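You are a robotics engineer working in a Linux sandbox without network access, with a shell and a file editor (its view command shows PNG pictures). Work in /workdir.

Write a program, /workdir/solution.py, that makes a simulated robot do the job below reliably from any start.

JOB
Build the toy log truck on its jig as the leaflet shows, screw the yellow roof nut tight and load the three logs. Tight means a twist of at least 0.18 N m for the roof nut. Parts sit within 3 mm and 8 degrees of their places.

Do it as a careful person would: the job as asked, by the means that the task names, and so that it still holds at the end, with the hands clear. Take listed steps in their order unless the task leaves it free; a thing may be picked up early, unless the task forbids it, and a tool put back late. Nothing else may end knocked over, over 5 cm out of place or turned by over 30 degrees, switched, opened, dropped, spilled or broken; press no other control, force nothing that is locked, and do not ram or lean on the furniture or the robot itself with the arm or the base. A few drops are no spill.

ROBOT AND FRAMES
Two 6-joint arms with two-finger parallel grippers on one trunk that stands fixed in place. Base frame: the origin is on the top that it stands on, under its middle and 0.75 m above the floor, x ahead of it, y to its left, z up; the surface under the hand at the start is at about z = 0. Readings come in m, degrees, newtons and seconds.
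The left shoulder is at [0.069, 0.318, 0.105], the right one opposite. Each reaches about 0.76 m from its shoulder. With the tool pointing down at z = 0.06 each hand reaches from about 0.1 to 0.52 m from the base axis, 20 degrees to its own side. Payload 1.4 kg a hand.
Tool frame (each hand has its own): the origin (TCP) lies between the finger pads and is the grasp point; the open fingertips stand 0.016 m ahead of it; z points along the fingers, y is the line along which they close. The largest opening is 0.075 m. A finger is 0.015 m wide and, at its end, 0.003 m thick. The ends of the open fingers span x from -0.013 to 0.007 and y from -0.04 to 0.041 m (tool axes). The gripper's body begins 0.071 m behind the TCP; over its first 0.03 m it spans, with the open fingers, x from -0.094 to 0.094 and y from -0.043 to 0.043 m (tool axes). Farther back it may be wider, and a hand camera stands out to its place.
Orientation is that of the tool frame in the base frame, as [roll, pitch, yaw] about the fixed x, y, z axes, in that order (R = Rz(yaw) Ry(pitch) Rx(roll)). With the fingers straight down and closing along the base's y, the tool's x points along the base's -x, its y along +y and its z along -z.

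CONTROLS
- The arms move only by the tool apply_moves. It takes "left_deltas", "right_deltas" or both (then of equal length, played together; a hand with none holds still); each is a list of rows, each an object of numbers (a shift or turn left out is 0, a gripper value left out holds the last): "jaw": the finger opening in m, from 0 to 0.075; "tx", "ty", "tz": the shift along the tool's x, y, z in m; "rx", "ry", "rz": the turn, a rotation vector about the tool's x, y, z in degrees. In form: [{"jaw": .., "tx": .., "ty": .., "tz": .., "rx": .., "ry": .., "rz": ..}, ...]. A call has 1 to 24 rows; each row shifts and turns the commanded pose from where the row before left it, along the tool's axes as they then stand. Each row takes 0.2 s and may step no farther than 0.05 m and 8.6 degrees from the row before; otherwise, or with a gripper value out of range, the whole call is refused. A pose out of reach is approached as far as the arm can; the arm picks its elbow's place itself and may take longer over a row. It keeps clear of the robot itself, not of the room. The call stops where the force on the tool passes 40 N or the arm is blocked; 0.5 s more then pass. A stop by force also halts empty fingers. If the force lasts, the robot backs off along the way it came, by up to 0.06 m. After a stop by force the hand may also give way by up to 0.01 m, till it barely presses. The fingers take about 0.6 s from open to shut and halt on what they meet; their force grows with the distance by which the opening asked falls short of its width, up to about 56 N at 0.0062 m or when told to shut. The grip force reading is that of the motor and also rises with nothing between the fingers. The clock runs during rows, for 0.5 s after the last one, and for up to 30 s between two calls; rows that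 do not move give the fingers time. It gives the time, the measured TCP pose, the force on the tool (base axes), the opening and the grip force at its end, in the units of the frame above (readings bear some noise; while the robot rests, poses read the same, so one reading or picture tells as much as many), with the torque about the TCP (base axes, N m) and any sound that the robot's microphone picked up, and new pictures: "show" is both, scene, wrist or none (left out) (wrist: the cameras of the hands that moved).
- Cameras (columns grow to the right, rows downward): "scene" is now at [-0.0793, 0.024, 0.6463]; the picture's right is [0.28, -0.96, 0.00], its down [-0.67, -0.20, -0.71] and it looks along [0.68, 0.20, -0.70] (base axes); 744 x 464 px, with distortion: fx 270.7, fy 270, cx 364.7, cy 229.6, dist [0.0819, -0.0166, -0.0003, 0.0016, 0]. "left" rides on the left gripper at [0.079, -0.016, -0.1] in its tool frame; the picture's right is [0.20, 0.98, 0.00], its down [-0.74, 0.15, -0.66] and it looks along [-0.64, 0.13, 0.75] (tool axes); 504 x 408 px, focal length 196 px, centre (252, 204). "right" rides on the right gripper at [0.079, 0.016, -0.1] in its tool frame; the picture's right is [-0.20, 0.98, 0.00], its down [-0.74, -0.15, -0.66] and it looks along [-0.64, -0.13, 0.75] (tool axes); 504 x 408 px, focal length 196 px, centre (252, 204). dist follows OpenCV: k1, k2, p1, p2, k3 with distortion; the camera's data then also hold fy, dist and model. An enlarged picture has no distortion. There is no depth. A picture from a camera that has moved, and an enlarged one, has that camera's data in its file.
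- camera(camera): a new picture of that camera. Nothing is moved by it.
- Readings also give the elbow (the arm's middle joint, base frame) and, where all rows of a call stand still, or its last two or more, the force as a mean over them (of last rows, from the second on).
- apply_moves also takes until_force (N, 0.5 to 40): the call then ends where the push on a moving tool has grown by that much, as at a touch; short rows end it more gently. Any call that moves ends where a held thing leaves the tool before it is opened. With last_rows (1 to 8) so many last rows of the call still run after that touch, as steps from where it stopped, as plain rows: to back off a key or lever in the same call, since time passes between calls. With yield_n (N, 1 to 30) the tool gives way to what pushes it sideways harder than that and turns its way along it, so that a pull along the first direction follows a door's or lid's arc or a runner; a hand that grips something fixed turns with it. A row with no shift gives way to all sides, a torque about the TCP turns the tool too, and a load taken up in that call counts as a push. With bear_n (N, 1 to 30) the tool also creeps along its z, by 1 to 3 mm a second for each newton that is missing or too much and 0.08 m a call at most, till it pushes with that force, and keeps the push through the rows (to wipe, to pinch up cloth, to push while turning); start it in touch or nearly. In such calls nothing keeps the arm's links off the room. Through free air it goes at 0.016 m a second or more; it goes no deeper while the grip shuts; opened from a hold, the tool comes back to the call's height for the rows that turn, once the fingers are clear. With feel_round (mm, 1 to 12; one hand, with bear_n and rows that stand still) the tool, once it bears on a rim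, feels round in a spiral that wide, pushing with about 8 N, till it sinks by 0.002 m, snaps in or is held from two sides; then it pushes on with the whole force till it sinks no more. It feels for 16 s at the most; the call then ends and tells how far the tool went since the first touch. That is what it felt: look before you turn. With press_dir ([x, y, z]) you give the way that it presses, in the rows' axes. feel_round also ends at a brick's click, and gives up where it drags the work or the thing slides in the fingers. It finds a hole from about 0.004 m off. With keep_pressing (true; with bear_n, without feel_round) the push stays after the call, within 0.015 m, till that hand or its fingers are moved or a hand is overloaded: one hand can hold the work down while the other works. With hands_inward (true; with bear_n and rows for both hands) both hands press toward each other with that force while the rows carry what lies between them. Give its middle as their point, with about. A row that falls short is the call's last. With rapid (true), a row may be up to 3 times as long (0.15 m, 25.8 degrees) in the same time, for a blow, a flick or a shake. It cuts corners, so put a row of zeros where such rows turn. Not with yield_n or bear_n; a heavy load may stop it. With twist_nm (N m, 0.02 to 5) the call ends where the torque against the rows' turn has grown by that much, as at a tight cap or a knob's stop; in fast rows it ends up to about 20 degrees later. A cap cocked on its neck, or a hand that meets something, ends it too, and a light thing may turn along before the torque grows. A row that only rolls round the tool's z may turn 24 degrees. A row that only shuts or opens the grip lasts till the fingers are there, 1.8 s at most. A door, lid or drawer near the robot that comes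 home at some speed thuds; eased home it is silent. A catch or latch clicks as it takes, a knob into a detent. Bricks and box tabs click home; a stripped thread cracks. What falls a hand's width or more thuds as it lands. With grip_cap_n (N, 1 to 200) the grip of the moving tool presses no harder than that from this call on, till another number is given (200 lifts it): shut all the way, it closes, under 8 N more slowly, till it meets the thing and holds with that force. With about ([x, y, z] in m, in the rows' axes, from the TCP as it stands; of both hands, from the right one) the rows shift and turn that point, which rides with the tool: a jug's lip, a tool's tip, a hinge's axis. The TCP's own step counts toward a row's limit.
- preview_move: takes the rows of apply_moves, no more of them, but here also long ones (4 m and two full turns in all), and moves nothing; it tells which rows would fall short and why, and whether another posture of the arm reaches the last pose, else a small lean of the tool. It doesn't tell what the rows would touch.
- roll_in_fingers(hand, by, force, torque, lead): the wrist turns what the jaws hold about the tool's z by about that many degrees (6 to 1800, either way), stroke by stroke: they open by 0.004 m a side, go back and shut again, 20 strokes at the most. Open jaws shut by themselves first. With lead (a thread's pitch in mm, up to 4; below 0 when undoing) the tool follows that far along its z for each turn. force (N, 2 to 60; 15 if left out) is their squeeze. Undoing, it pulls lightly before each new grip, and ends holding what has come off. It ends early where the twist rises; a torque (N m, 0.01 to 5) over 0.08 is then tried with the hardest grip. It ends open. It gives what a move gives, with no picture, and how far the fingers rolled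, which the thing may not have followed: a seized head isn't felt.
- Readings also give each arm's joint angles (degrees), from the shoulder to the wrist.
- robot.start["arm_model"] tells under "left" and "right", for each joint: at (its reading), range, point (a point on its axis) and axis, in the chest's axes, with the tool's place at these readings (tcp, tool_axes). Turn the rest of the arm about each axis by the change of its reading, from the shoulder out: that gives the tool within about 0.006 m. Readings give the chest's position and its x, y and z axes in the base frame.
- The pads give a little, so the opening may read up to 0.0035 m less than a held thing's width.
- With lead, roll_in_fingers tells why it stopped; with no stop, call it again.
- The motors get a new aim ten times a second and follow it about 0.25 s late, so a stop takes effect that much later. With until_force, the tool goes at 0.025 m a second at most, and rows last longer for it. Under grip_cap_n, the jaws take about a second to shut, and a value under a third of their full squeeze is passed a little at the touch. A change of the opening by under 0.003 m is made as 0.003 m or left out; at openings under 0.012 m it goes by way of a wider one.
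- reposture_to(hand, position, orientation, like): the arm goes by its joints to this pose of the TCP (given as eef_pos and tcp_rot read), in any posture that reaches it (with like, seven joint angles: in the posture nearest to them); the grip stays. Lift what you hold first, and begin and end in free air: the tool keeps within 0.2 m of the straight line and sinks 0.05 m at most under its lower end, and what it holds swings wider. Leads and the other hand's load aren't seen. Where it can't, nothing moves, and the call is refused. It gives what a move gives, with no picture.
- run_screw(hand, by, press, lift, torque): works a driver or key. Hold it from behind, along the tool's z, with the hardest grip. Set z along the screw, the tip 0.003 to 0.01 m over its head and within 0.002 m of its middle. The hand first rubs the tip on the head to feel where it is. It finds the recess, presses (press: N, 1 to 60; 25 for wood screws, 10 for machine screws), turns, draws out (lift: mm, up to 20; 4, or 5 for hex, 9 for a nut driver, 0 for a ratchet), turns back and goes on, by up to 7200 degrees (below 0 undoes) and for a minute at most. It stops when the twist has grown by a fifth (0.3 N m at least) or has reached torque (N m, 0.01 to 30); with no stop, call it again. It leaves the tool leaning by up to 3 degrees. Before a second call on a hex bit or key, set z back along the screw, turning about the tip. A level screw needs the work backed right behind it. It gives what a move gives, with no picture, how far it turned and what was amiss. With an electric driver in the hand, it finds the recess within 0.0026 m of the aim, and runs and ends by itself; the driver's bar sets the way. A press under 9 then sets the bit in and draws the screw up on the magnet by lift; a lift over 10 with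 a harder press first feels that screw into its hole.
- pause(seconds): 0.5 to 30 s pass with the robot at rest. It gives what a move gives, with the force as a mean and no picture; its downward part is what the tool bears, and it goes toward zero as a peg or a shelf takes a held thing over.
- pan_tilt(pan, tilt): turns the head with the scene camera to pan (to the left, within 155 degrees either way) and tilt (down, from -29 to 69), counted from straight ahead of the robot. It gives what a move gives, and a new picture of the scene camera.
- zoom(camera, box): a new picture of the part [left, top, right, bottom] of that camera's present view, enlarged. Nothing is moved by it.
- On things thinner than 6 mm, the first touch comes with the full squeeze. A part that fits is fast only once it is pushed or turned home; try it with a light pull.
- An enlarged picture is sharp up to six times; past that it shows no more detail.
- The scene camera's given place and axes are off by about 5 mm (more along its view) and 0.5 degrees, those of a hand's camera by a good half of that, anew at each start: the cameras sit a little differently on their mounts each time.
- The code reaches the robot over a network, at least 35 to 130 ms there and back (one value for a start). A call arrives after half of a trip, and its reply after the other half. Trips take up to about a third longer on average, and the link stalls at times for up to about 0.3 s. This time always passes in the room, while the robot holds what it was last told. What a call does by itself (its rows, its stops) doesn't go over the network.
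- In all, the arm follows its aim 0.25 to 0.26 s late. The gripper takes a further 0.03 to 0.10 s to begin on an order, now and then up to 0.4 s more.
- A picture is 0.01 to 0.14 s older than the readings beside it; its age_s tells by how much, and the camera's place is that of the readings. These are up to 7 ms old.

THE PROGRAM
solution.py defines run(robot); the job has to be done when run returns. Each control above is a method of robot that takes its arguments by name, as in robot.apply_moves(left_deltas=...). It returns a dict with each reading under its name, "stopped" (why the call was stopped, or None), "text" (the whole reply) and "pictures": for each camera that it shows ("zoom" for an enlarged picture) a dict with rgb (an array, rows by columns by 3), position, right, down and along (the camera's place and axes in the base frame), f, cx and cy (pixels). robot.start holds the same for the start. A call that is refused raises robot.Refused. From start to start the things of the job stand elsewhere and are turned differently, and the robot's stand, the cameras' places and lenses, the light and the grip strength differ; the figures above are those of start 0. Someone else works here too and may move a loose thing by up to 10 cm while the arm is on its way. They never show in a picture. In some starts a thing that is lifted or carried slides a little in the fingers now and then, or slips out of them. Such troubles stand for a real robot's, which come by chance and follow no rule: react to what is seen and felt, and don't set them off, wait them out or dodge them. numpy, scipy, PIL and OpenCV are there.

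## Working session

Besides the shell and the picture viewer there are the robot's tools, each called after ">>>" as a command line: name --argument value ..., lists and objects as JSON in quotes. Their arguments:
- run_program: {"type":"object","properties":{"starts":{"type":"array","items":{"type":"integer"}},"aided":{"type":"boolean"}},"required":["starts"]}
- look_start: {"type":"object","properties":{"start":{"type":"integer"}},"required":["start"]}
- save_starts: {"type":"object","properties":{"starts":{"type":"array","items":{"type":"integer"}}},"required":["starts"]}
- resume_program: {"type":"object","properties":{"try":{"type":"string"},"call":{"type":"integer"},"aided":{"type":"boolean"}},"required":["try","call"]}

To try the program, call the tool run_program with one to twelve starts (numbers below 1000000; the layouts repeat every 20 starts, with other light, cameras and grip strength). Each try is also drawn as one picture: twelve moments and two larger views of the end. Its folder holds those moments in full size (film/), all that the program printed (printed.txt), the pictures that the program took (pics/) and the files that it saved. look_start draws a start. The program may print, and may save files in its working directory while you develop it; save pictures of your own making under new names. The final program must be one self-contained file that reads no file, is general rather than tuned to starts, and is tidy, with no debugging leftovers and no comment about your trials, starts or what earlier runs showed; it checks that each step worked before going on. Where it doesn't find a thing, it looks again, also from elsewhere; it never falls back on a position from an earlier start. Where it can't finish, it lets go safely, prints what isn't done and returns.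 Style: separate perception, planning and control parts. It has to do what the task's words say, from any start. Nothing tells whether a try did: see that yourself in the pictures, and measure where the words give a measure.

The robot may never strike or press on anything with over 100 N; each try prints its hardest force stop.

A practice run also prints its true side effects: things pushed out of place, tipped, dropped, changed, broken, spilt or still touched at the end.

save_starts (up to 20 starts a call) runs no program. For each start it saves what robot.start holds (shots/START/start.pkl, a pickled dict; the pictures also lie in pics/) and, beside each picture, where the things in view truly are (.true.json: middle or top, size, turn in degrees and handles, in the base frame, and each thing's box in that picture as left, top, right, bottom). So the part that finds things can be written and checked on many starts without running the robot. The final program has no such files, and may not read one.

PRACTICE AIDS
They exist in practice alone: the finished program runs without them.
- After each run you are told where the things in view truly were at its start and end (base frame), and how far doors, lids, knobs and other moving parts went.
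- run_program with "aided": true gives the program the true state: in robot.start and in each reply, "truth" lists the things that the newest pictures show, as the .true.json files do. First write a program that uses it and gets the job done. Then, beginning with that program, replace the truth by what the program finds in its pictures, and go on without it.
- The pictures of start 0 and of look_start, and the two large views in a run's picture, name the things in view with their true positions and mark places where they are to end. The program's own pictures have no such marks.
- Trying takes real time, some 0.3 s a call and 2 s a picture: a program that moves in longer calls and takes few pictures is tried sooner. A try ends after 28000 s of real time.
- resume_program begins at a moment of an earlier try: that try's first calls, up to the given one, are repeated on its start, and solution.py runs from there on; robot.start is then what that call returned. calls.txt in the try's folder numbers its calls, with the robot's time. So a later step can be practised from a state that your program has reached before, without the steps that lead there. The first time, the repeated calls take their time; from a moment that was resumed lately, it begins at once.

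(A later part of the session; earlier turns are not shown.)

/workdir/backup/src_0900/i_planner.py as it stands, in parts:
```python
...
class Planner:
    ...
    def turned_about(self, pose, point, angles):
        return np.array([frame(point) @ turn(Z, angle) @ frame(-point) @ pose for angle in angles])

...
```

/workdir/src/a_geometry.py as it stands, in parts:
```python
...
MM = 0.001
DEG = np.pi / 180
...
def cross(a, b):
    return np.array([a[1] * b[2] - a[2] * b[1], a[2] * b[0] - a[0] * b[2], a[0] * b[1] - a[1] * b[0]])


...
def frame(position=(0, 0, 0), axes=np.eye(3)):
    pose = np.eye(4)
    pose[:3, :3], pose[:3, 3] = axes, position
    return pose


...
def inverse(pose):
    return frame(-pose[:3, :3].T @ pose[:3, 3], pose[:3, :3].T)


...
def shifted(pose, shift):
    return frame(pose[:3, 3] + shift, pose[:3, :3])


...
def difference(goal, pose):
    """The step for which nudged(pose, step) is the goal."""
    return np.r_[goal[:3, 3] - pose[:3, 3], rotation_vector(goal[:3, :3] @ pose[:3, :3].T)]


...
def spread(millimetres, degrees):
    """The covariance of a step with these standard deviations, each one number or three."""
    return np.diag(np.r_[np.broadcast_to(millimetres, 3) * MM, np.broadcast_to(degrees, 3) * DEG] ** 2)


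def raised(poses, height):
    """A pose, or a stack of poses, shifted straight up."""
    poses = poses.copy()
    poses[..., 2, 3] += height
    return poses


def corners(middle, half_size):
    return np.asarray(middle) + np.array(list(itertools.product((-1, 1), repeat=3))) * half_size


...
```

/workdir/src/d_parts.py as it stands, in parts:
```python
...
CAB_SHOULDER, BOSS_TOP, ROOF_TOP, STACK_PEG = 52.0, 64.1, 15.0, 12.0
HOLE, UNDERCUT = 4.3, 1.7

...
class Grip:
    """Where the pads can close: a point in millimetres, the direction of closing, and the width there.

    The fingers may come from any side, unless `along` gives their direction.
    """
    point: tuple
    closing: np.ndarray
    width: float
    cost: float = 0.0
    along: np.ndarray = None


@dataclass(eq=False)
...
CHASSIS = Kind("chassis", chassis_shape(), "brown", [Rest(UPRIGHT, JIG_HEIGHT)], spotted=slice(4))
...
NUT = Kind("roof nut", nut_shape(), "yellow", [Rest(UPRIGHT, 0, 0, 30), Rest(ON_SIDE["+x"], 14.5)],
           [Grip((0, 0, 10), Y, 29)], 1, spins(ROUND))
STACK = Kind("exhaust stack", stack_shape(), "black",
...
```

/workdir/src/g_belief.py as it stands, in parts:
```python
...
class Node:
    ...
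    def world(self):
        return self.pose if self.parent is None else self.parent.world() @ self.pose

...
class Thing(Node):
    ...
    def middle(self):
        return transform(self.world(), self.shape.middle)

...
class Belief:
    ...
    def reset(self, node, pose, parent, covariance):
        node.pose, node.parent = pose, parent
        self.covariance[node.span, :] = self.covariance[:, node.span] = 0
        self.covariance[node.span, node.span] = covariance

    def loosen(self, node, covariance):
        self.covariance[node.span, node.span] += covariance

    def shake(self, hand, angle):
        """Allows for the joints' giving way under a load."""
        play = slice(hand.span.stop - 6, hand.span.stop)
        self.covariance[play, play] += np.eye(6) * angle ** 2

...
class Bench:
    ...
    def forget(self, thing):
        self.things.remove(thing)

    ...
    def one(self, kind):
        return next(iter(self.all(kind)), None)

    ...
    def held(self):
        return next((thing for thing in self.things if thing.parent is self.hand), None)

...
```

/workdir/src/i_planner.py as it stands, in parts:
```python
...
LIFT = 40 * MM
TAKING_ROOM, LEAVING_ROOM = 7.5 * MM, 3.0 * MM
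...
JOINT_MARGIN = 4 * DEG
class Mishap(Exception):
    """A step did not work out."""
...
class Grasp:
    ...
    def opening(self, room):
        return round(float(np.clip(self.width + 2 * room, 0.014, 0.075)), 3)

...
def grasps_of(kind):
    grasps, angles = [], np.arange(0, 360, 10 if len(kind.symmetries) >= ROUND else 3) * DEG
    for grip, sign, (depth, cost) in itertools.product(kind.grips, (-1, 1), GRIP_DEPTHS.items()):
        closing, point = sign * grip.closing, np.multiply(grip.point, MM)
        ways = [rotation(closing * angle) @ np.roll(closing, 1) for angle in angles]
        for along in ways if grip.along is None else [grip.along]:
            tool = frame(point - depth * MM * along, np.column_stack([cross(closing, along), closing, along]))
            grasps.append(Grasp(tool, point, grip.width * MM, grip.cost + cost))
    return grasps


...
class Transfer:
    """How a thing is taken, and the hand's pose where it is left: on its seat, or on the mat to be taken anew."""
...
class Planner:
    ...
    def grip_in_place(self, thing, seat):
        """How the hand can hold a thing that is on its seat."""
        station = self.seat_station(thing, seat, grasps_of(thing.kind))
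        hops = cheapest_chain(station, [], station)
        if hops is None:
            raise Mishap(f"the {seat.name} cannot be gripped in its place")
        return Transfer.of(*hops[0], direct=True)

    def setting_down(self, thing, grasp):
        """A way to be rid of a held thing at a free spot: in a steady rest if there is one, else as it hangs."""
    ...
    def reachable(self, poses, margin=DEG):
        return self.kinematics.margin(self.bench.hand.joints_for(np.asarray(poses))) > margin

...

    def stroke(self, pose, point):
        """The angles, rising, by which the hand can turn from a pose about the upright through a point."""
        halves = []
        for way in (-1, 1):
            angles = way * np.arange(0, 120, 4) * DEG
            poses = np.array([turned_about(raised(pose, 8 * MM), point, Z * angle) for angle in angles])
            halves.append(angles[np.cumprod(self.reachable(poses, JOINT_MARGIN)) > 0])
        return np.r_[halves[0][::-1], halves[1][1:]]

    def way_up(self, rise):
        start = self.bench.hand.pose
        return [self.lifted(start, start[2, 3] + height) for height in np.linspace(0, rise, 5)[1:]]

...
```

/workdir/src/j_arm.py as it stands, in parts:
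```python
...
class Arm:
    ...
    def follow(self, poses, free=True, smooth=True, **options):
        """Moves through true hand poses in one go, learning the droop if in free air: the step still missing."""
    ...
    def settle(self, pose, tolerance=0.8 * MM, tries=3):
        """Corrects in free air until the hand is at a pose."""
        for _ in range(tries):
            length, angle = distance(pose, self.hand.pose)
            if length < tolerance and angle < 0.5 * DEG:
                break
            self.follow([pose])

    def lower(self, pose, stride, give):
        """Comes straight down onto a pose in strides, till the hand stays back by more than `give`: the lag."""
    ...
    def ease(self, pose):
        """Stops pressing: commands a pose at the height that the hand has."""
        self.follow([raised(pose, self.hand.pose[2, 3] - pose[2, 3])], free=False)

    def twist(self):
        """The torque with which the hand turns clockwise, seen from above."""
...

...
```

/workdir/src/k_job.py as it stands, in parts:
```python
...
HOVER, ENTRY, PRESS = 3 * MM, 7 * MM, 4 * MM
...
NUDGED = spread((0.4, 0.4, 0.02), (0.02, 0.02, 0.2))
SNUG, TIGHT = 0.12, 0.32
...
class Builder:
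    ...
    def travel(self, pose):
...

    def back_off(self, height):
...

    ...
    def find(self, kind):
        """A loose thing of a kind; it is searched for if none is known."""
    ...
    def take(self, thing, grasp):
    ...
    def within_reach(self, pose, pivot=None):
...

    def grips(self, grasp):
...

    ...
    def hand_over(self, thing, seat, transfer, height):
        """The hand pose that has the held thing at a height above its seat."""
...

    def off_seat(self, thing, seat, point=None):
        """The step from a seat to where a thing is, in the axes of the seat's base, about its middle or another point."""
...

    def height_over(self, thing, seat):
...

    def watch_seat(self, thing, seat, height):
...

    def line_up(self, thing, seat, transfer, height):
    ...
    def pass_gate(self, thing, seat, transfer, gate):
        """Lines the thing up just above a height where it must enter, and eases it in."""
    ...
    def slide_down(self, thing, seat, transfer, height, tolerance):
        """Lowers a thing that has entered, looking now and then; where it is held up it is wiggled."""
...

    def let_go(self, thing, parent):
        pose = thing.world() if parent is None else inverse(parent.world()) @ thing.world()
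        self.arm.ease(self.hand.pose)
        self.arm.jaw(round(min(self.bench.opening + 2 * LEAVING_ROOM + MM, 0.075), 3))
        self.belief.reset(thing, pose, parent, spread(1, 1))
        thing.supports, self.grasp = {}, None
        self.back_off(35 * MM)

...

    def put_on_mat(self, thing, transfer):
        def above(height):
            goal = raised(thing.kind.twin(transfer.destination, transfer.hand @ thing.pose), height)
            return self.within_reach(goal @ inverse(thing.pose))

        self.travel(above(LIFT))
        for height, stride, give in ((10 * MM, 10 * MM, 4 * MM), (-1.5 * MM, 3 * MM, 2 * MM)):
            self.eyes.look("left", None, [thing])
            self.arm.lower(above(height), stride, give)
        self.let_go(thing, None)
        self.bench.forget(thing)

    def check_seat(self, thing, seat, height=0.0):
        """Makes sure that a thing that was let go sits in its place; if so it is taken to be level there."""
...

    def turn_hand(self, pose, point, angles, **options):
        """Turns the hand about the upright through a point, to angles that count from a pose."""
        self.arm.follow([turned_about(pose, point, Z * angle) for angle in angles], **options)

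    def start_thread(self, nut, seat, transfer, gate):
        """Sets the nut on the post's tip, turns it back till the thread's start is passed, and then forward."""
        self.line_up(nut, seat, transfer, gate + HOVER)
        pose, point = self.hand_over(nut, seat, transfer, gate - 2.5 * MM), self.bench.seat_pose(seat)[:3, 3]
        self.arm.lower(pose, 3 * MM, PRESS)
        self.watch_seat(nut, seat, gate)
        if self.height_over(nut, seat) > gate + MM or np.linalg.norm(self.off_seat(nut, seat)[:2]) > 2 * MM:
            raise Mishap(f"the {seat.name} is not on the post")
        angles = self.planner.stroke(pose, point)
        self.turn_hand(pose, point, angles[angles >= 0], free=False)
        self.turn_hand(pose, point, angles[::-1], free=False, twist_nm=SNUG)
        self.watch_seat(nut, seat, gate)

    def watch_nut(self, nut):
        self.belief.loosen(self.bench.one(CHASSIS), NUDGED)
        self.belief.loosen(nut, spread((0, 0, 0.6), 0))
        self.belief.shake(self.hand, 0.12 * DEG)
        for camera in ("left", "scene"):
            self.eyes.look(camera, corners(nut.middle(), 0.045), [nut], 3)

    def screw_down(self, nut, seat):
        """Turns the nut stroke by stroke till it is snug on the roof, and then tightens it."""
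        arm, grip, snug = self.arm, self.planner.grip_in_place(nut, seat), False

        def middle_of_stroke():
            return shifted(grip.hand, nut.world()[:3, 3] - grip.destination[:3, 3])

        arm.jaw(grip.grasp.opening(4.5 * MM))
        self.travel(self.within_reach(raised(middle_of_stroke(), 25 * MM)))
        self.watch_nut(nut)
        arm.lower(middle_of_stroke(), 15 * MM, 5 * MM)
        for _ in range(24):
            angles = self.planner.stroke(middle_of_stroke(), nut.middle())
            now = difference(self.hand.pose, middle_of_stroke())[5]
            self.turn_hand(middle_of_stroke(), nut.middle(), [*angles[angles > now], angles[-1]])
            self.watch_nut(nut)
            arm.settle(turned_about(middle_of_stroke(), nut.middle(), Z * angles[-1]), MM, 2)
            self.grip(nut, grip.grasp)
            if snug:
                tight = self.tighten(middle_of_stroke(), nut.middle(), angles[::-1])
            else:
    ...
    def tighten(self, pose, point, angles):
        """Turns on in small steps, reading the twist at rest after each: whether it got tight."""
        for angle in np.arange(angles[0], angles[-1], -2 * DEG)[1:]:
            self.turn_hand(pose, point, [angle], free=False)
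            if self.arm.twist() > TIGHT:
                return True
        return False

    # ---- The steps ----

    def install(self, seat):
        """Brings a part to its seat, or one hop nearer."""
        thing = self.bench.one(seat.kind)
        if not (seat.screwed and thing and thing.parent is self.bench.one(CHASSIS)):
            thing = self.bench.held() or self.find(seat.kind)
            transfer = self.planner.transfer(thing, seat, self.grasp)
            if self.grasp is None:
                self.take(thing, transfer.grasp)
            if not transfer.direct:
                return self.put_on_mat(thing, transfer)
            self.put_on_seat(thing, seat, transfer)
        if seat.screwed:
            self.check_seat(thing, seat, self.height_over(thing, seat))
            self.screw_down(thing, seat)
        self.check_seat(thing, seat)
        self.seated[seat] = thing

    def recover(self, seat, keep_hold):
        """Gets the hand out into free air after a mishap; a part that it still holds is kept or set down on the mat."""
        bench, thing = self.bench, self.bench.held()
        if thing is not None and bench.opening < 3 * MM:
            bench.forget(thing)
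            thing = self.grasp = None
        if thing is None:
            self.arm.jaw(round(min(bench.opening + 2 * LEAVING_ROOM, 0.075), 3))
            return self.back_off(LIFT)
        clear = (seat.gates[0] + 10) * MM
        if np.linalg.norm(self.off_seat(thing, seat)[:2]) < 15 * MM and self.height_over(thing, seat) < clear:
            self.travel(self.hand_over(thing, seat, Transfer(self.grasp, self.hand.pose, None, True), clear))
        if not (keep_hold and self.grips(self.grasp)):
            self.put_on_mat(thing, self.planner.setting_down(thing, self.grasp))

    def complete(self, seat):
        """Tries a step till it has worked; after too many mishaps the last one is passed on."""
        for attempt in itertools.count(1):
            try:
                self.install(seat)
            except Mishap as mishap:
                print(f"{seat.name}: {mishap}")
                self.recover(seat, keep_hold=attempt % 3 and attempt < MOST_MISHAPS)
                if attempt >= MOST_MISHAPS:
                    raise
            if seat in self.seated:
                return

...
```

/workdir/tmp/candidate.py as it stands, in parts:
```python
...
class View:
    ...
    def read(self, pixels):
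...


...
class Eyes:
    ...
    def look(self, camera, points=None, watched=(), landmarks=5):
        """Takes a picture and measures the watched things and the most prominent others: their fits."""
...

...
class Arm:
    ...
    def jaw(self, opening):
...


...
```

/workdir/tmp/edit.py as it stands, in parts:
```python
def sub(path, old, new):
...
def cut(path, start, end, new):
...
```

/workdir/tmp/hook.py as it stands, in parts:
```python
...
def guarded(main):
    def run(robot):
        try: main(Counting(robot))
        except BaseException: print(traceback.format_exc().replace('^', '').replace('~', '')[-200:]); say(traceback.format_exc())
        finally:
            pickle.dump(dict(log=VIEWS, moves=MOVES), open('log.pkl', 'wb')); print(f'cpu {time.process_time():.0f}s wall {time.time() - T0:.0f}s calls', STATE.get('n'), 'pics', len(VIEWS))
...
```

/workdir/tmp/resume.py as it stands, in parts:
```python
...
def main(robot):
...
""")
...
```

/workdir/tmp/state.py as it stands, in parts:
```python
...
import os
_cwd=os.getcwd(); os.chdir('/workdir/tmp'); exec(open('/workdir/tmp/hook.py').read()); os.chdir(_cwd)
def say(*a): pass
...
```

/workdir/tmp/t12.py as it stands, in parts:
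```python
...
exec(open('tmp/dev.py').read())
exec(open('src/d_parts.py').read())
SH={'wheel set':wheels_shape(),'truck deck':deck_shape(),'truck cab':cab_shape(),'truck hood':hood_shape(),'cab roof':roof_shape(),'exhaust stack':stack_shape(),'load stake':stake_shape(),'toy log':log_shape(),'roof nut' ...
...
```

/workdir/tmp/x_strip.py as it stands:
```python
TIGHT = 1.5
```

```bash
cd /workdir; grep -v " v[0-9]" runs/017_start1/log.txt | cut -c1-190 | sed -n '14,62p'
```

```text
[ 411.7 c443]     move 41 (336,286,167) face -11 lean 11 miss [1.6, 3.2, -1.3, 0.7, 0.4, 0.6] F [0.4, -0.1, 1.9] Mz -0.02  
[ 411.7 c446]   seat h 18.0 lead 20.3 [4.0, -2.3, 20.3, 0.7, -0.4, 0.0] in hand [1.7, 0.2, 0.2, -0.2, 0.6, 0.0]
[ 413.7 c447]     move 1 (337,289,158) face -11 lean 10 miss [0.1, -0.6, 0.4, -0.1, -0.3, -0.2] F [-0.4, 0.1, 0.2] Mz -0.07  
[ 413.7 c450]   seat h 11.0 lead 10.8 [-0.7, -0.3, 10.8, -0.0, 0.1, 0.0] in hand [1.8, 0.3, 0.2, -0.3, 0.5, 0.1]
[ 423.2 c454]   seat h 8.0 lead 10.6 [-0.9, -0.3, 10.6, 0.0, 0.2, -0.0] in hand [1.8, 0.3, 0.2, -0.3, 0.4, 0.1]
[ 423.2 c454] TRUE {'roof': [342.0, 291.0, 119.0, -90.0, 0], ' nut': [342.0, 291.0, 148.0, 3.0, 0]}
[ 432.5 c458]   seat h 8.0 lead 10.4 [-1.0, -0.4, 10.4, 0.0, 0.1, 0.0] in hand [1.8, 0.3, 0.2, -0.3, 0.3, 0.1]
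[ 432.5 c458] TRUE {'roof': [342.0, 291.0, 119.0, -90.0, 0], ' nut': [342.0, 291.0, 148.0, 3.0, 0]}
[ 441.8 c462]   seat h 8.0 lead 10.3 [-1.1, -0.5, 10.3, -0.0, 0.1, -0.0] in hand [1.8, 0.3, 0.2, -0.3, 0.4, 0.1]
[ 441.8 c462] TRUE {'roof': [342.0, 291.0, 119.0, -90.0, 0], ' nut': [342.0, 291.0, 147.0, 4.0, 0]}
[ 443.7 c463]     move 1 (338,289,158) face -11 lean 10 miss [-0.5, 0.0, -0.8, -0.1, -0.0, -0.0] F [-1.7, -0.1, -2.2] Mz -0.02 guarded 
[ 443.7 c466]   seat h 8.0 lead 10.6 [-1.0, 0.1, 10.6, -0.0, 0.1, 0.0] in hand [1.8, 0.3, 0.1, -0.3, 0.3, 0.0]
[ 443.7 c466] TRUE {'roof': [342.0, 291.0, 119.0, -90.0, 0], ' nut': [343.0, 291.0, 148.0, 4.0, 0]} 0.0281 51.3
[ 445.4 c467]     move 1 (338,289,156) face -11 lean 10 miss [-0.9, -0.4, 0.3, 0.3, 0.0, -0.2] F [1.7, 0.6, 1.2] Mz -0.02 guarded 
[ 445.4 c470]   seat h 8.0 lead 9.0 [-0.2, -1.4, 9.0, 2.1, -0.7, -0.0] in hand [3.7, 0.2, -0.1, -0.3, -1.7, 0.0]
[ 445.4 c470] TRUE {'roof': [342.0, 291.0, 119.0, -90.0, 0], ' nut': [341.0, 290.0, 146.0, 13.0, 2]} 0.0271 44.7
[ 447.3 c471]     move 1 (338,289,156) face -11 lean 10 miss [-0.8, -0.3, -0.6, 0.1, -0.1, -0.2] F [-0.5, 0.3, 0.2] Mz -0.01 guarded 
[ 447.3 c474]   seat h 8.0 lead 8.8 [-0.7, -1.5, 8.8, 2.1, -0.5, -0.0] in hand [3.8, 0.2, -0.2, -0.3, -1.7, 0.1]
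[ 447.3 c474] TRUE {'roof': [342.0, 291.0, 119.0, -90.0, 0], ' nut': [341.0, 291.0, 146.0, 13.0, 2]} 0.0271 45.2
[ 449.0 c475]     move 1 (338,289,156) face -11 lean 10 miss [-0.8, -0.3, -1.7, 0.1, -0.0, -0.3] F [0.2, 0.2, 0.7] Mz 0.0 guarded 
[ 449.0 c478]   seat h 8.0 lead 8.9 [-0.5, -1.6, 8.9, 2.1, -0.5, -0.0] in hand [3.8, 0.2, -0.2, -0.3, -1.8, 0.1]
[ 449.0 c478] TRUE {'roof': [342.0, 291.0, 119.0, -90.0, 0], ' nut': [341.0, 290.0, 146.0, 13.0, 2]} 0.0271 44.7
[ 450.7 c479]     move 1 (338,289,156) face -11 lean 10 miss [-0.8, -0.4, -2.3, 0.1, -0.1, -0.3] F [0.5, 0.4, 1.7] Mz -0.05 guarded 
[ 450.7 c482]   seat h 8.0 lead 8.6 [-0.4, -1.7, 8.5, 2.1, -0.5, -0.0] in hand [3.8, 0.2, -0.2, -0.3, -1.8, 0.1]
[ 450.7 c482] TRUE {'roof': [342.0, 291.0, 119.0, -90.0, 0], ' nut': [341.0, 290.0, 146.0, 13.0, 2]} 0.0271 44.3
[ 452.3 c483]     move 1 (338,289,155) face -11 lean 10 miss [-0.6, -0.7, -2.4, 0.0, -0.1, -0.3] F [2.1, 1.0, 2.4] Mz -0.02 guarded 
[ 452.3 c486]   seat h 8.0 lead 7.7 [-0.5, -1.7, 7.6, 1.6, -0.4, -0.0] in hand [3.8, 0.2, -0.3, -0.3, -1.6, 0.1]
[ 452.3 c486] TRUE {'roof': [341.0, 291.0, 119.0, -90.0, 1], ' nut': [341.0, 290.0, 145.0, 13.0, 1]} 0.0271 45.2
[ 453.9 c487]     move 1 (338,289,155) face -11 lean 10 miss [0.1, -0.4, -3.4, 0.1, 0.1, -0.1] F [1.7, 1.0, 3.4] Mz -0.01 guarded 
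[ 453.9 c490]   seat h 8.0 lead 7.6 [-0.5, -1.8, 7.6, 1.6, -0.4, -0.0] in hand [3.9, 0.2, -0.3, -0.4, -1.6, 0.1]
[ 453.9 c490] TRUE {'roof': [341.0, 291.0, 119.0, -90.0, 1], ' nut': [340.0, 290.0, 145.0, 13.0, 1]} 0.0271 44.7
[ 453.9 c490] Traceback (most recent call last):
  File "solution.py", line 2223, in run
    try: main(Counting(robot))
         ~~~~^^^^^^^^^^^^^^^^^
  File "solution.py", line 2286, in main
    STATE['n'] = 427; steps = leaflet_steps(); b = thaw(base64.b64decode(BLOB), robot, steps); b.get_to_know_the_bench = lambda: None; b.build(steps)
                                                                                                                                       ~~~~~~~^^^^^^^
  File "solution.py", line 2164, in build
    self.complete(seat)
    ~~~~~~~~~~~~~^^^^^^
  File "solution.py", line 2151, in complete
    self.install(seat)
    ~~~~~~~~~~~~^^^^^^
  File "solution.py", line 2235, in g
    try: r = f(self, *a, **k)
             ~^^^^^^^^^^^^^^^
  File "solution.py", line 2125, in install
    self.put_on_seat(thing, seat, transfer)
```

```bash
cd /workdir; cat > tmp/e1.py <<'EOF'
exec(open('/workdir/tmp/edit.py').read())
sub('d_parts.py','''    The fingers may come from any side, unless `along` gives their direction.
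''','''    The fingers may come from any side, unless `along` gives their direction. A thing that can roll
    between the pads is taken `inset` millimetres farther from their edge.
''')
sub('d_parts.py','''    along: np.ndarray = None
''','''    along: np.ndarray = None
    inset: float = 0.0
''')
sub('d_parts.py','[Grip((0, 0, 10), Y, 29)]','[Grip((0, 0, 10), Y, 29, inset=3)]')
sub('d_parts.py','HOLE, UNDERCUT = 4.3, 1.7','HOLE, UNDERCUT, NUT_LOBES = 4.3, 1.7, 12')
sub('i_planner.py','''            tool = frame(point - depth * MM * along, np.column_stack([cross(closing, along), closing, along]))
''','''            axes = np.column_stack([cross(closing, along), closing, along])
            tool = frame(point + axes @ (grip.inset, 0, -depth) * MM, axes)
''')
cut('k_job.py','    def let_go(self, thing, parent):','    def put_on_mat','''    def part_with(self, thing, parent):
        """From now on the held thing is taken to rest on another, or on the bench if that is None."""
        pose = thing.world() if parent is None else inverse(parent.world()) @ thing.world()
        self.belief.reset(thing, pose, parent, spread(1, 1))
        thing.supports, self.grasp = {}, None

    def open_fingers(self, room=LEAVING_ROOM):
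        self.arm.jaw(round(min(self.bench.opening + MM + 2 * room, 0.075), 3))

    def let_go(self):
        self.arm.ease(self.hand.pose)
        self.open_fingers()
        self.back_off(35 * MM)

    def put_on_seat(self, thing, seat, transfer):
        gates = [gate * MM for gate in seat.gates]
        self.travel(self.hand_over(thing, seat, transfer, gates[0] + 10 * MM))
        self.watch_seat(thing, seat, gates[0] + 10 * MM)
        if seat.screwed:
            return self.start_thread(thing, seat, transfer, gates[0])
        for gate in gates:
            if gate < gates[0]:
                self.slide_down(thing, seat, transfer, gate + HOVER + 2 * MM, 4 * MM)
            self.pass_gate(thing, seat, transfer, gate)
        self.slide_down(thing, seat, transfer, seat.drop * MM, 2.5 * MM if seat.drop else 1.3 * MM)
        self.part_with(thing, self.bench.one(CHASSIS))
        self.let_go()

''')
sub('k_job.py','''        self.let_go(thing, None)
        self.bench.forget(thing)
''','''        self.part_with(thing, None)
        self.let_go()
        self.bench.forget(thing)
''')
cut('k_job.py','    def start_thread(self','    # ---- The steps','''    def start_thread(self, nut, seat, transfer, gate):
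        """Sets the nut on the post's tip and screws it on from there."""
        self.line_up(nut, seat, transfer, gate + HOVER)
        self.arm.lower(self.hand_over(nut, seat, transfer, gate - PRESS), 3 * MM, PRESS)
        self.watch_seat(nut, seat, gate)
        height = self.height_over(nut, seat)
        if height > gate + 1.5 * MM or np.linalg.norm(self.off_seat(nut, seat)[:2]) > 4 * MM:
            raise Mishap(f"the {seat.name} is not on the post")
        self.part_with(nut, self.bench.one(CHASSIS))
        self.belief.reset(nut, raised(seat.pose, height), nut.parent, spread((0.2, 0.2, 0.6), 0.2))
        self.screw_down(nut, seat, transfer)

    def return_to_nut(self, nut, seat):
        """Takes hold of a nut that is already on the thread, and screws it on from there."""
        grip = self.planner.grip_in_place(nut, seat)
        self.arm.jaw(grip.grasp.opening(4.5 * MM))
        self.travel(self.within_reach(raised(self.hand_at_nut(nut, grip), 25 * MM)))
        self.watch_nut(nut)
        self.arm.lower(self.hand_at_nut(nut, grip), 15 * MM, 5 * MM)
        self.arm.settle(self.hand_at_nut(nut, grip))
        self.grip(nut, grip.grasp)
        self.screw_down(nut, seat, grip)

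    def hand_at_nut(self, nut, grip, angle=0.0):
        return turned_about(shifted(grip.hand, nut.world()[:3, 3] - grip.destination[:3, 3]), nut.middle(), Z * angle)

    def watch_nut(self, nut):
        self.belief.loosen(self.bench.one(CHASSIS), NUDGED)
        self.belief.loosen(nut, spread((0, 0, 0.5), 0))
        self.belief.shake(self.hand, 0.12 * DEG)
        for camera in ("left", "scene"):
            self.eyes.look(camera, corners(nut.middle(), 0.045), [nut], 3)

    def turn_round_nut(self, nut, grip, goal, stride, sink=0.0, **options):
        """Turns the hand about the post to an angle: the angle that it gets to."""
        def angle():
            return difference(self.hand.pose, self.hand_at_nut(nut, grip))[5]

        angles = np.linspace(angle(), goal, int(abs(goal - angle()) / stride) + 2)[1:]
        self.arm.follow([raised(self.hand_at_nut(nut, grip, angle), -sink) for angle in angles], smooth=False, **options)
        return angle()

    def screw_down(self, nut, seat, grip):
        """Turns the gripped nut stroke by stroke till it is snug on the roof, and then tightens it."""
        arm, snug, lobe = self.arm, False, 2 * np.pi / NUT_LOBES
        for _ in range(24):
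            last, first = self.planner.stroke(self.hand_at_nut(nut, grip), nut.middle())
            if snug:
                while arm.twist() < TIGHT and angle > last + 2 * DEG:
                    self.turn_round_nut(nut, grip, angle := angle - 2 * DEG, np.inf, free=False)
                if arm.twist() >= TIGHT:
                    return self.let_go()
            else:
                stride = (8 if self.height_over(nut, seat) > 2.5 * MM else 4) * DEG
                angle = self.turn_round_nut(nut, grip, last, stride, MM, free=False, twist_nm=SNUG)
                stopped = arm.reply["stopped"]
                self.watch_nut(nut)
                snug = stopped and self.height_over(nut, seat) < 1.5 * MM
            arm.jaw(grip.grasp.opening(4.5 * MM))
            angle += (first - angle) // lobe * lobe
            self.turn_round_nut(nut, grip, angle, 8 * DEG)
            self.watch_nut(nut)
            arm.settle(self.hand_at_nut(nut, grip, angle), MM, 2)
            self.grip(nut, grip.grasp)
        raise Mishap(f"the {seat.name} does not get tight")

''')
sub('k_job.py','''    def turn_hand(self, pose, point, angles, **options):
        """Turns the hand about the upright through a point, to angles that count from a pose."""
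        self.arm.follow([turned_about(pose, point, Z * angle) for angle in angles], **options)

''','')
cut('k_job.py','    def install(self, seat):','    def complete','''    def install(self, seat):
        """Brings a part to its seat, or one hop nearer."""
        thing = self.bench.one(seat.kind)
        if seat.screwed and thing and thing.parent is self.bench.one(CHASSIS):
            self.return_to_nut(thing, seat)
        else:
            thing = self.bench.held() or self.find(seat.kind)
            transfer = self.planner.transfer(thing, seat, self.grasp)
            if self.grasp is None:
                self.take(thing, transfer.grasp)
            if not transfer.direct:
                return self.put_on_mat(thing, transfer)
            self.put_on_seat(thing, seat, transfer)
        self.check_seat(thing, seat)
        self.seated[seat] = thing

    def recover(self, seat, keep_hold):
        """Gets the hand out into free air after a mishap; a part that it still holds is kept or set down on the mat."""
        bench, thing = self.bench, self.bench.held()
        if thing is not None and bench.opening < 3 * MM:
            bench.forget(thing)
            thing = self.grasp = None
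        if thing is None:
            self.open_fingers()
            return self.back_off(LIFT)
        clear = (seat.gates[0] + 10) * MM
        if np.linalg.norm(self.off_seat(thing, seat)[:2]) < 15 * MM and self.height_over(thing, seat) < clear:
            self.travel(self.hand_over(thing, seat, Transfer(self.grasp, self.hand.pose, None, True), clear))
        if not (keep_hold and self.grips(self.grasp)):
            self.put_on_mat(thing, self.planner.setting_down(thing, self.grasp))

''')
cut('i_planner.py','    def stroke(self, pose, point):','    def way_up','''    def stroke(self, pose, point):
        """How far the hand can turn from a pose about the upright through a point: (clockwise, anticlockwise)."""
        limits = []
        for way in (-1, 1):
            angles = way * np.arange(0, 120, 4) * DEG
            poses = np.array([turned_about(raised(pose, 2 * MM), point, Z * angle) for angle in angles])
            limits.append(angles[max(np.cumprod(self.reachable(poses, JOINT_MARGIN)).sum() - 1, 0)])
        return limits

''')
H='/workdir/tmp/hook.py'
sub(H,"[-200:])","[-120:])")
EOF
python tmp/e1.py; python tmp/resume.py 014_start1 427 tmp/x_strip.py
```

```text
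2301 solution.py
```

>>> resume_program --try "014_start1" --call 427

```text
start 1: the program ran to its end; ended at 1252 s after 759 calls; force stops 0; side effects: none; picture: runs/018_start1/film.png
truly, at the start (base frame, m): wheel set middle [0.262, 0.529, 0.035], turned -90.0 degrees; wheel set middle [0.262, 0.614, 0.035], turned -90.0 degrees; wheel set middle [0.262, 0.699, 0.035], turned -90.0 degrees; truck deck middle [0.37, 0.661, 0.019], turned 87.0 degrees; truck cab middle [0.441, 0.37, 0.043], turned -1.0 degrees; truck hood middle [0.486, 0.44, 0.025], turned -5.0 degrees; cab roof middle [0.492, 0.645, 0.019], turned -11.0 degrees; exhaust stack middle [0.462, 0.129, 0.033], turned 177.0 degrees; load stake middle [0.247, 0.08, 0.039], turned -90.0 degrees; load stake middle [0.297, 0.08, 0.039], turned -90.0 degrees; load stake middle [0.347, 0.08, 0.039], turned -90.0 degrees; load stake middle [0.397, 0.08, 0.039], turned -90.0 degrees; toy log middle [0.267, -0.032, 0.02], turned -151.0 degrees; toy log middle [0.337, -0.032, 0.02], turned -150.0 degrees; toy log middle [0.407, -0.032, 0.02], turned -148.0 degrees; roof nut middle [0.271, 0.184, 0.022], turned -90.0 degrees
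truly, at the end (base frame, m): wheel set middle [0.345, 0.424, 0.036], turned -91.0 degrees; wheel set middle [0.343, 0.365, 0.036], turned -91.0 degrees; wheel set middle [0.34, 0.24, 0.036], turned 89.0 degrees; truck deck middle [0.343, 0.331, 0.051], turned -92.0 degrees; truck cab middle [0.341, 0.29, 0.091], turned -4.0 degrees; truck hood middle [0.34, 0.232, 0.073], turned -91.0 degrees; cab roof middle [0.341, 0.29, 0.118], turned -95.0 degrees; exhaust stack middle [0.462, 0.129, 0.033], turned 177.0 degrees; load stake middle [0.247, 0.08, 0.039], turned -90.0 degrees; load stake middle [0.297, 0.08, 0.039], turned -90.0 degrees; load stake middle [0.347, 0.08, 0.039], turned -90.0 degrees; load stake middle [0.397, 0.08, 0.039], turned -90.0 degrees; toy log middle [0.267, -0.032, 0.02], turned 180.0 degrees; toy log middle [0.337, -0.032, 0.02], turned 180.0 degrees; toy log middle [0.407, -0.032, 0.02], turned 0.0 degrees; roof nut middle [0.341, 0.29, 0.137], turned -136.0 degrees
c774 v63 roof nut: the arm was stopped (stopped in row 2 (left hand): the held thing left the tool; the commanded pose is now the measured one)
c838 v69 roof nut: the arm was stopped (stopped in row 2 (left hand): the held thing left the tool; the commanded pose is now the measured one)
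c901 v75 roof nut: the arm was stopped (stopped in row 2 (left hand): the held thing left the tool; the commanded pose is now the measured one)
c952 v81 roof nut: the arm was stopped (stopped in row 2 (left hand): the held thing left the tool; the commanded pose is now the measured one)
c1007 v87 roof nut: the arm was stopped (stopped in row 2 (left hand): the held thing left the tool; the commanded pose is now the measured one)
c1071 v93 roof nut: the arm was stopped (stopped in row 2 (left hand): the held thing left the tool; the commanded pose is now the measured one)
c1133 v99 roof nut: the arm was stopped (stopped in row 2 (left hand): the held thing left the tool; the commanded pose is now the measured one)
c1184 v105 roof nut: the arm was stopped (stopped in row 2 (left hand): the held thing left the tool; the commanded pose is now the measured one)
rm was stopped (stopped in row 2 (left hand): the held thing left the tool; the commanded pose is now the measured one)

cpu 34s wall 1991s calls 1186 pics 105
```

```bash
cd /workdir; ls; wc -l src/*.py; cat build.sh; cat tmp/x_strip.py; ls runs | tail -8
```

```text
backup
build.sh
pics
runs
shots
solution.py
src
start0
tmp
   123 src/a_geometry.py
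   179 src/b_shapes.py
   282 src/c_edges.py
   282 src/d_parts.py
    84 src/e_detect.py
    86 src/f_kinematics.py
   202 src/g_belief.py
   169 src/h_eyes.py
   293 src/i_planner.py
    99 src/j_arm.py
   383 src/k_job.py
  2182 total
#!/bin/sh
# ./build.sh            -> final solution.py ;  ./build.sh tmp/x.py ... -> with dev hooks appended
cd /workdir && cat src/*.py "$@" > tmp/candidate.py && (cd tmp && python -c "import runpy; runpy.run_path('candidate.py')['run']") && cp tmp/candidate.py solution.py && wc -l solution.py
TIGHT = 1.5
013_start0
014_start0
014_start1
014_start4
015_start1
016_start1
017_start1
018_start1
```

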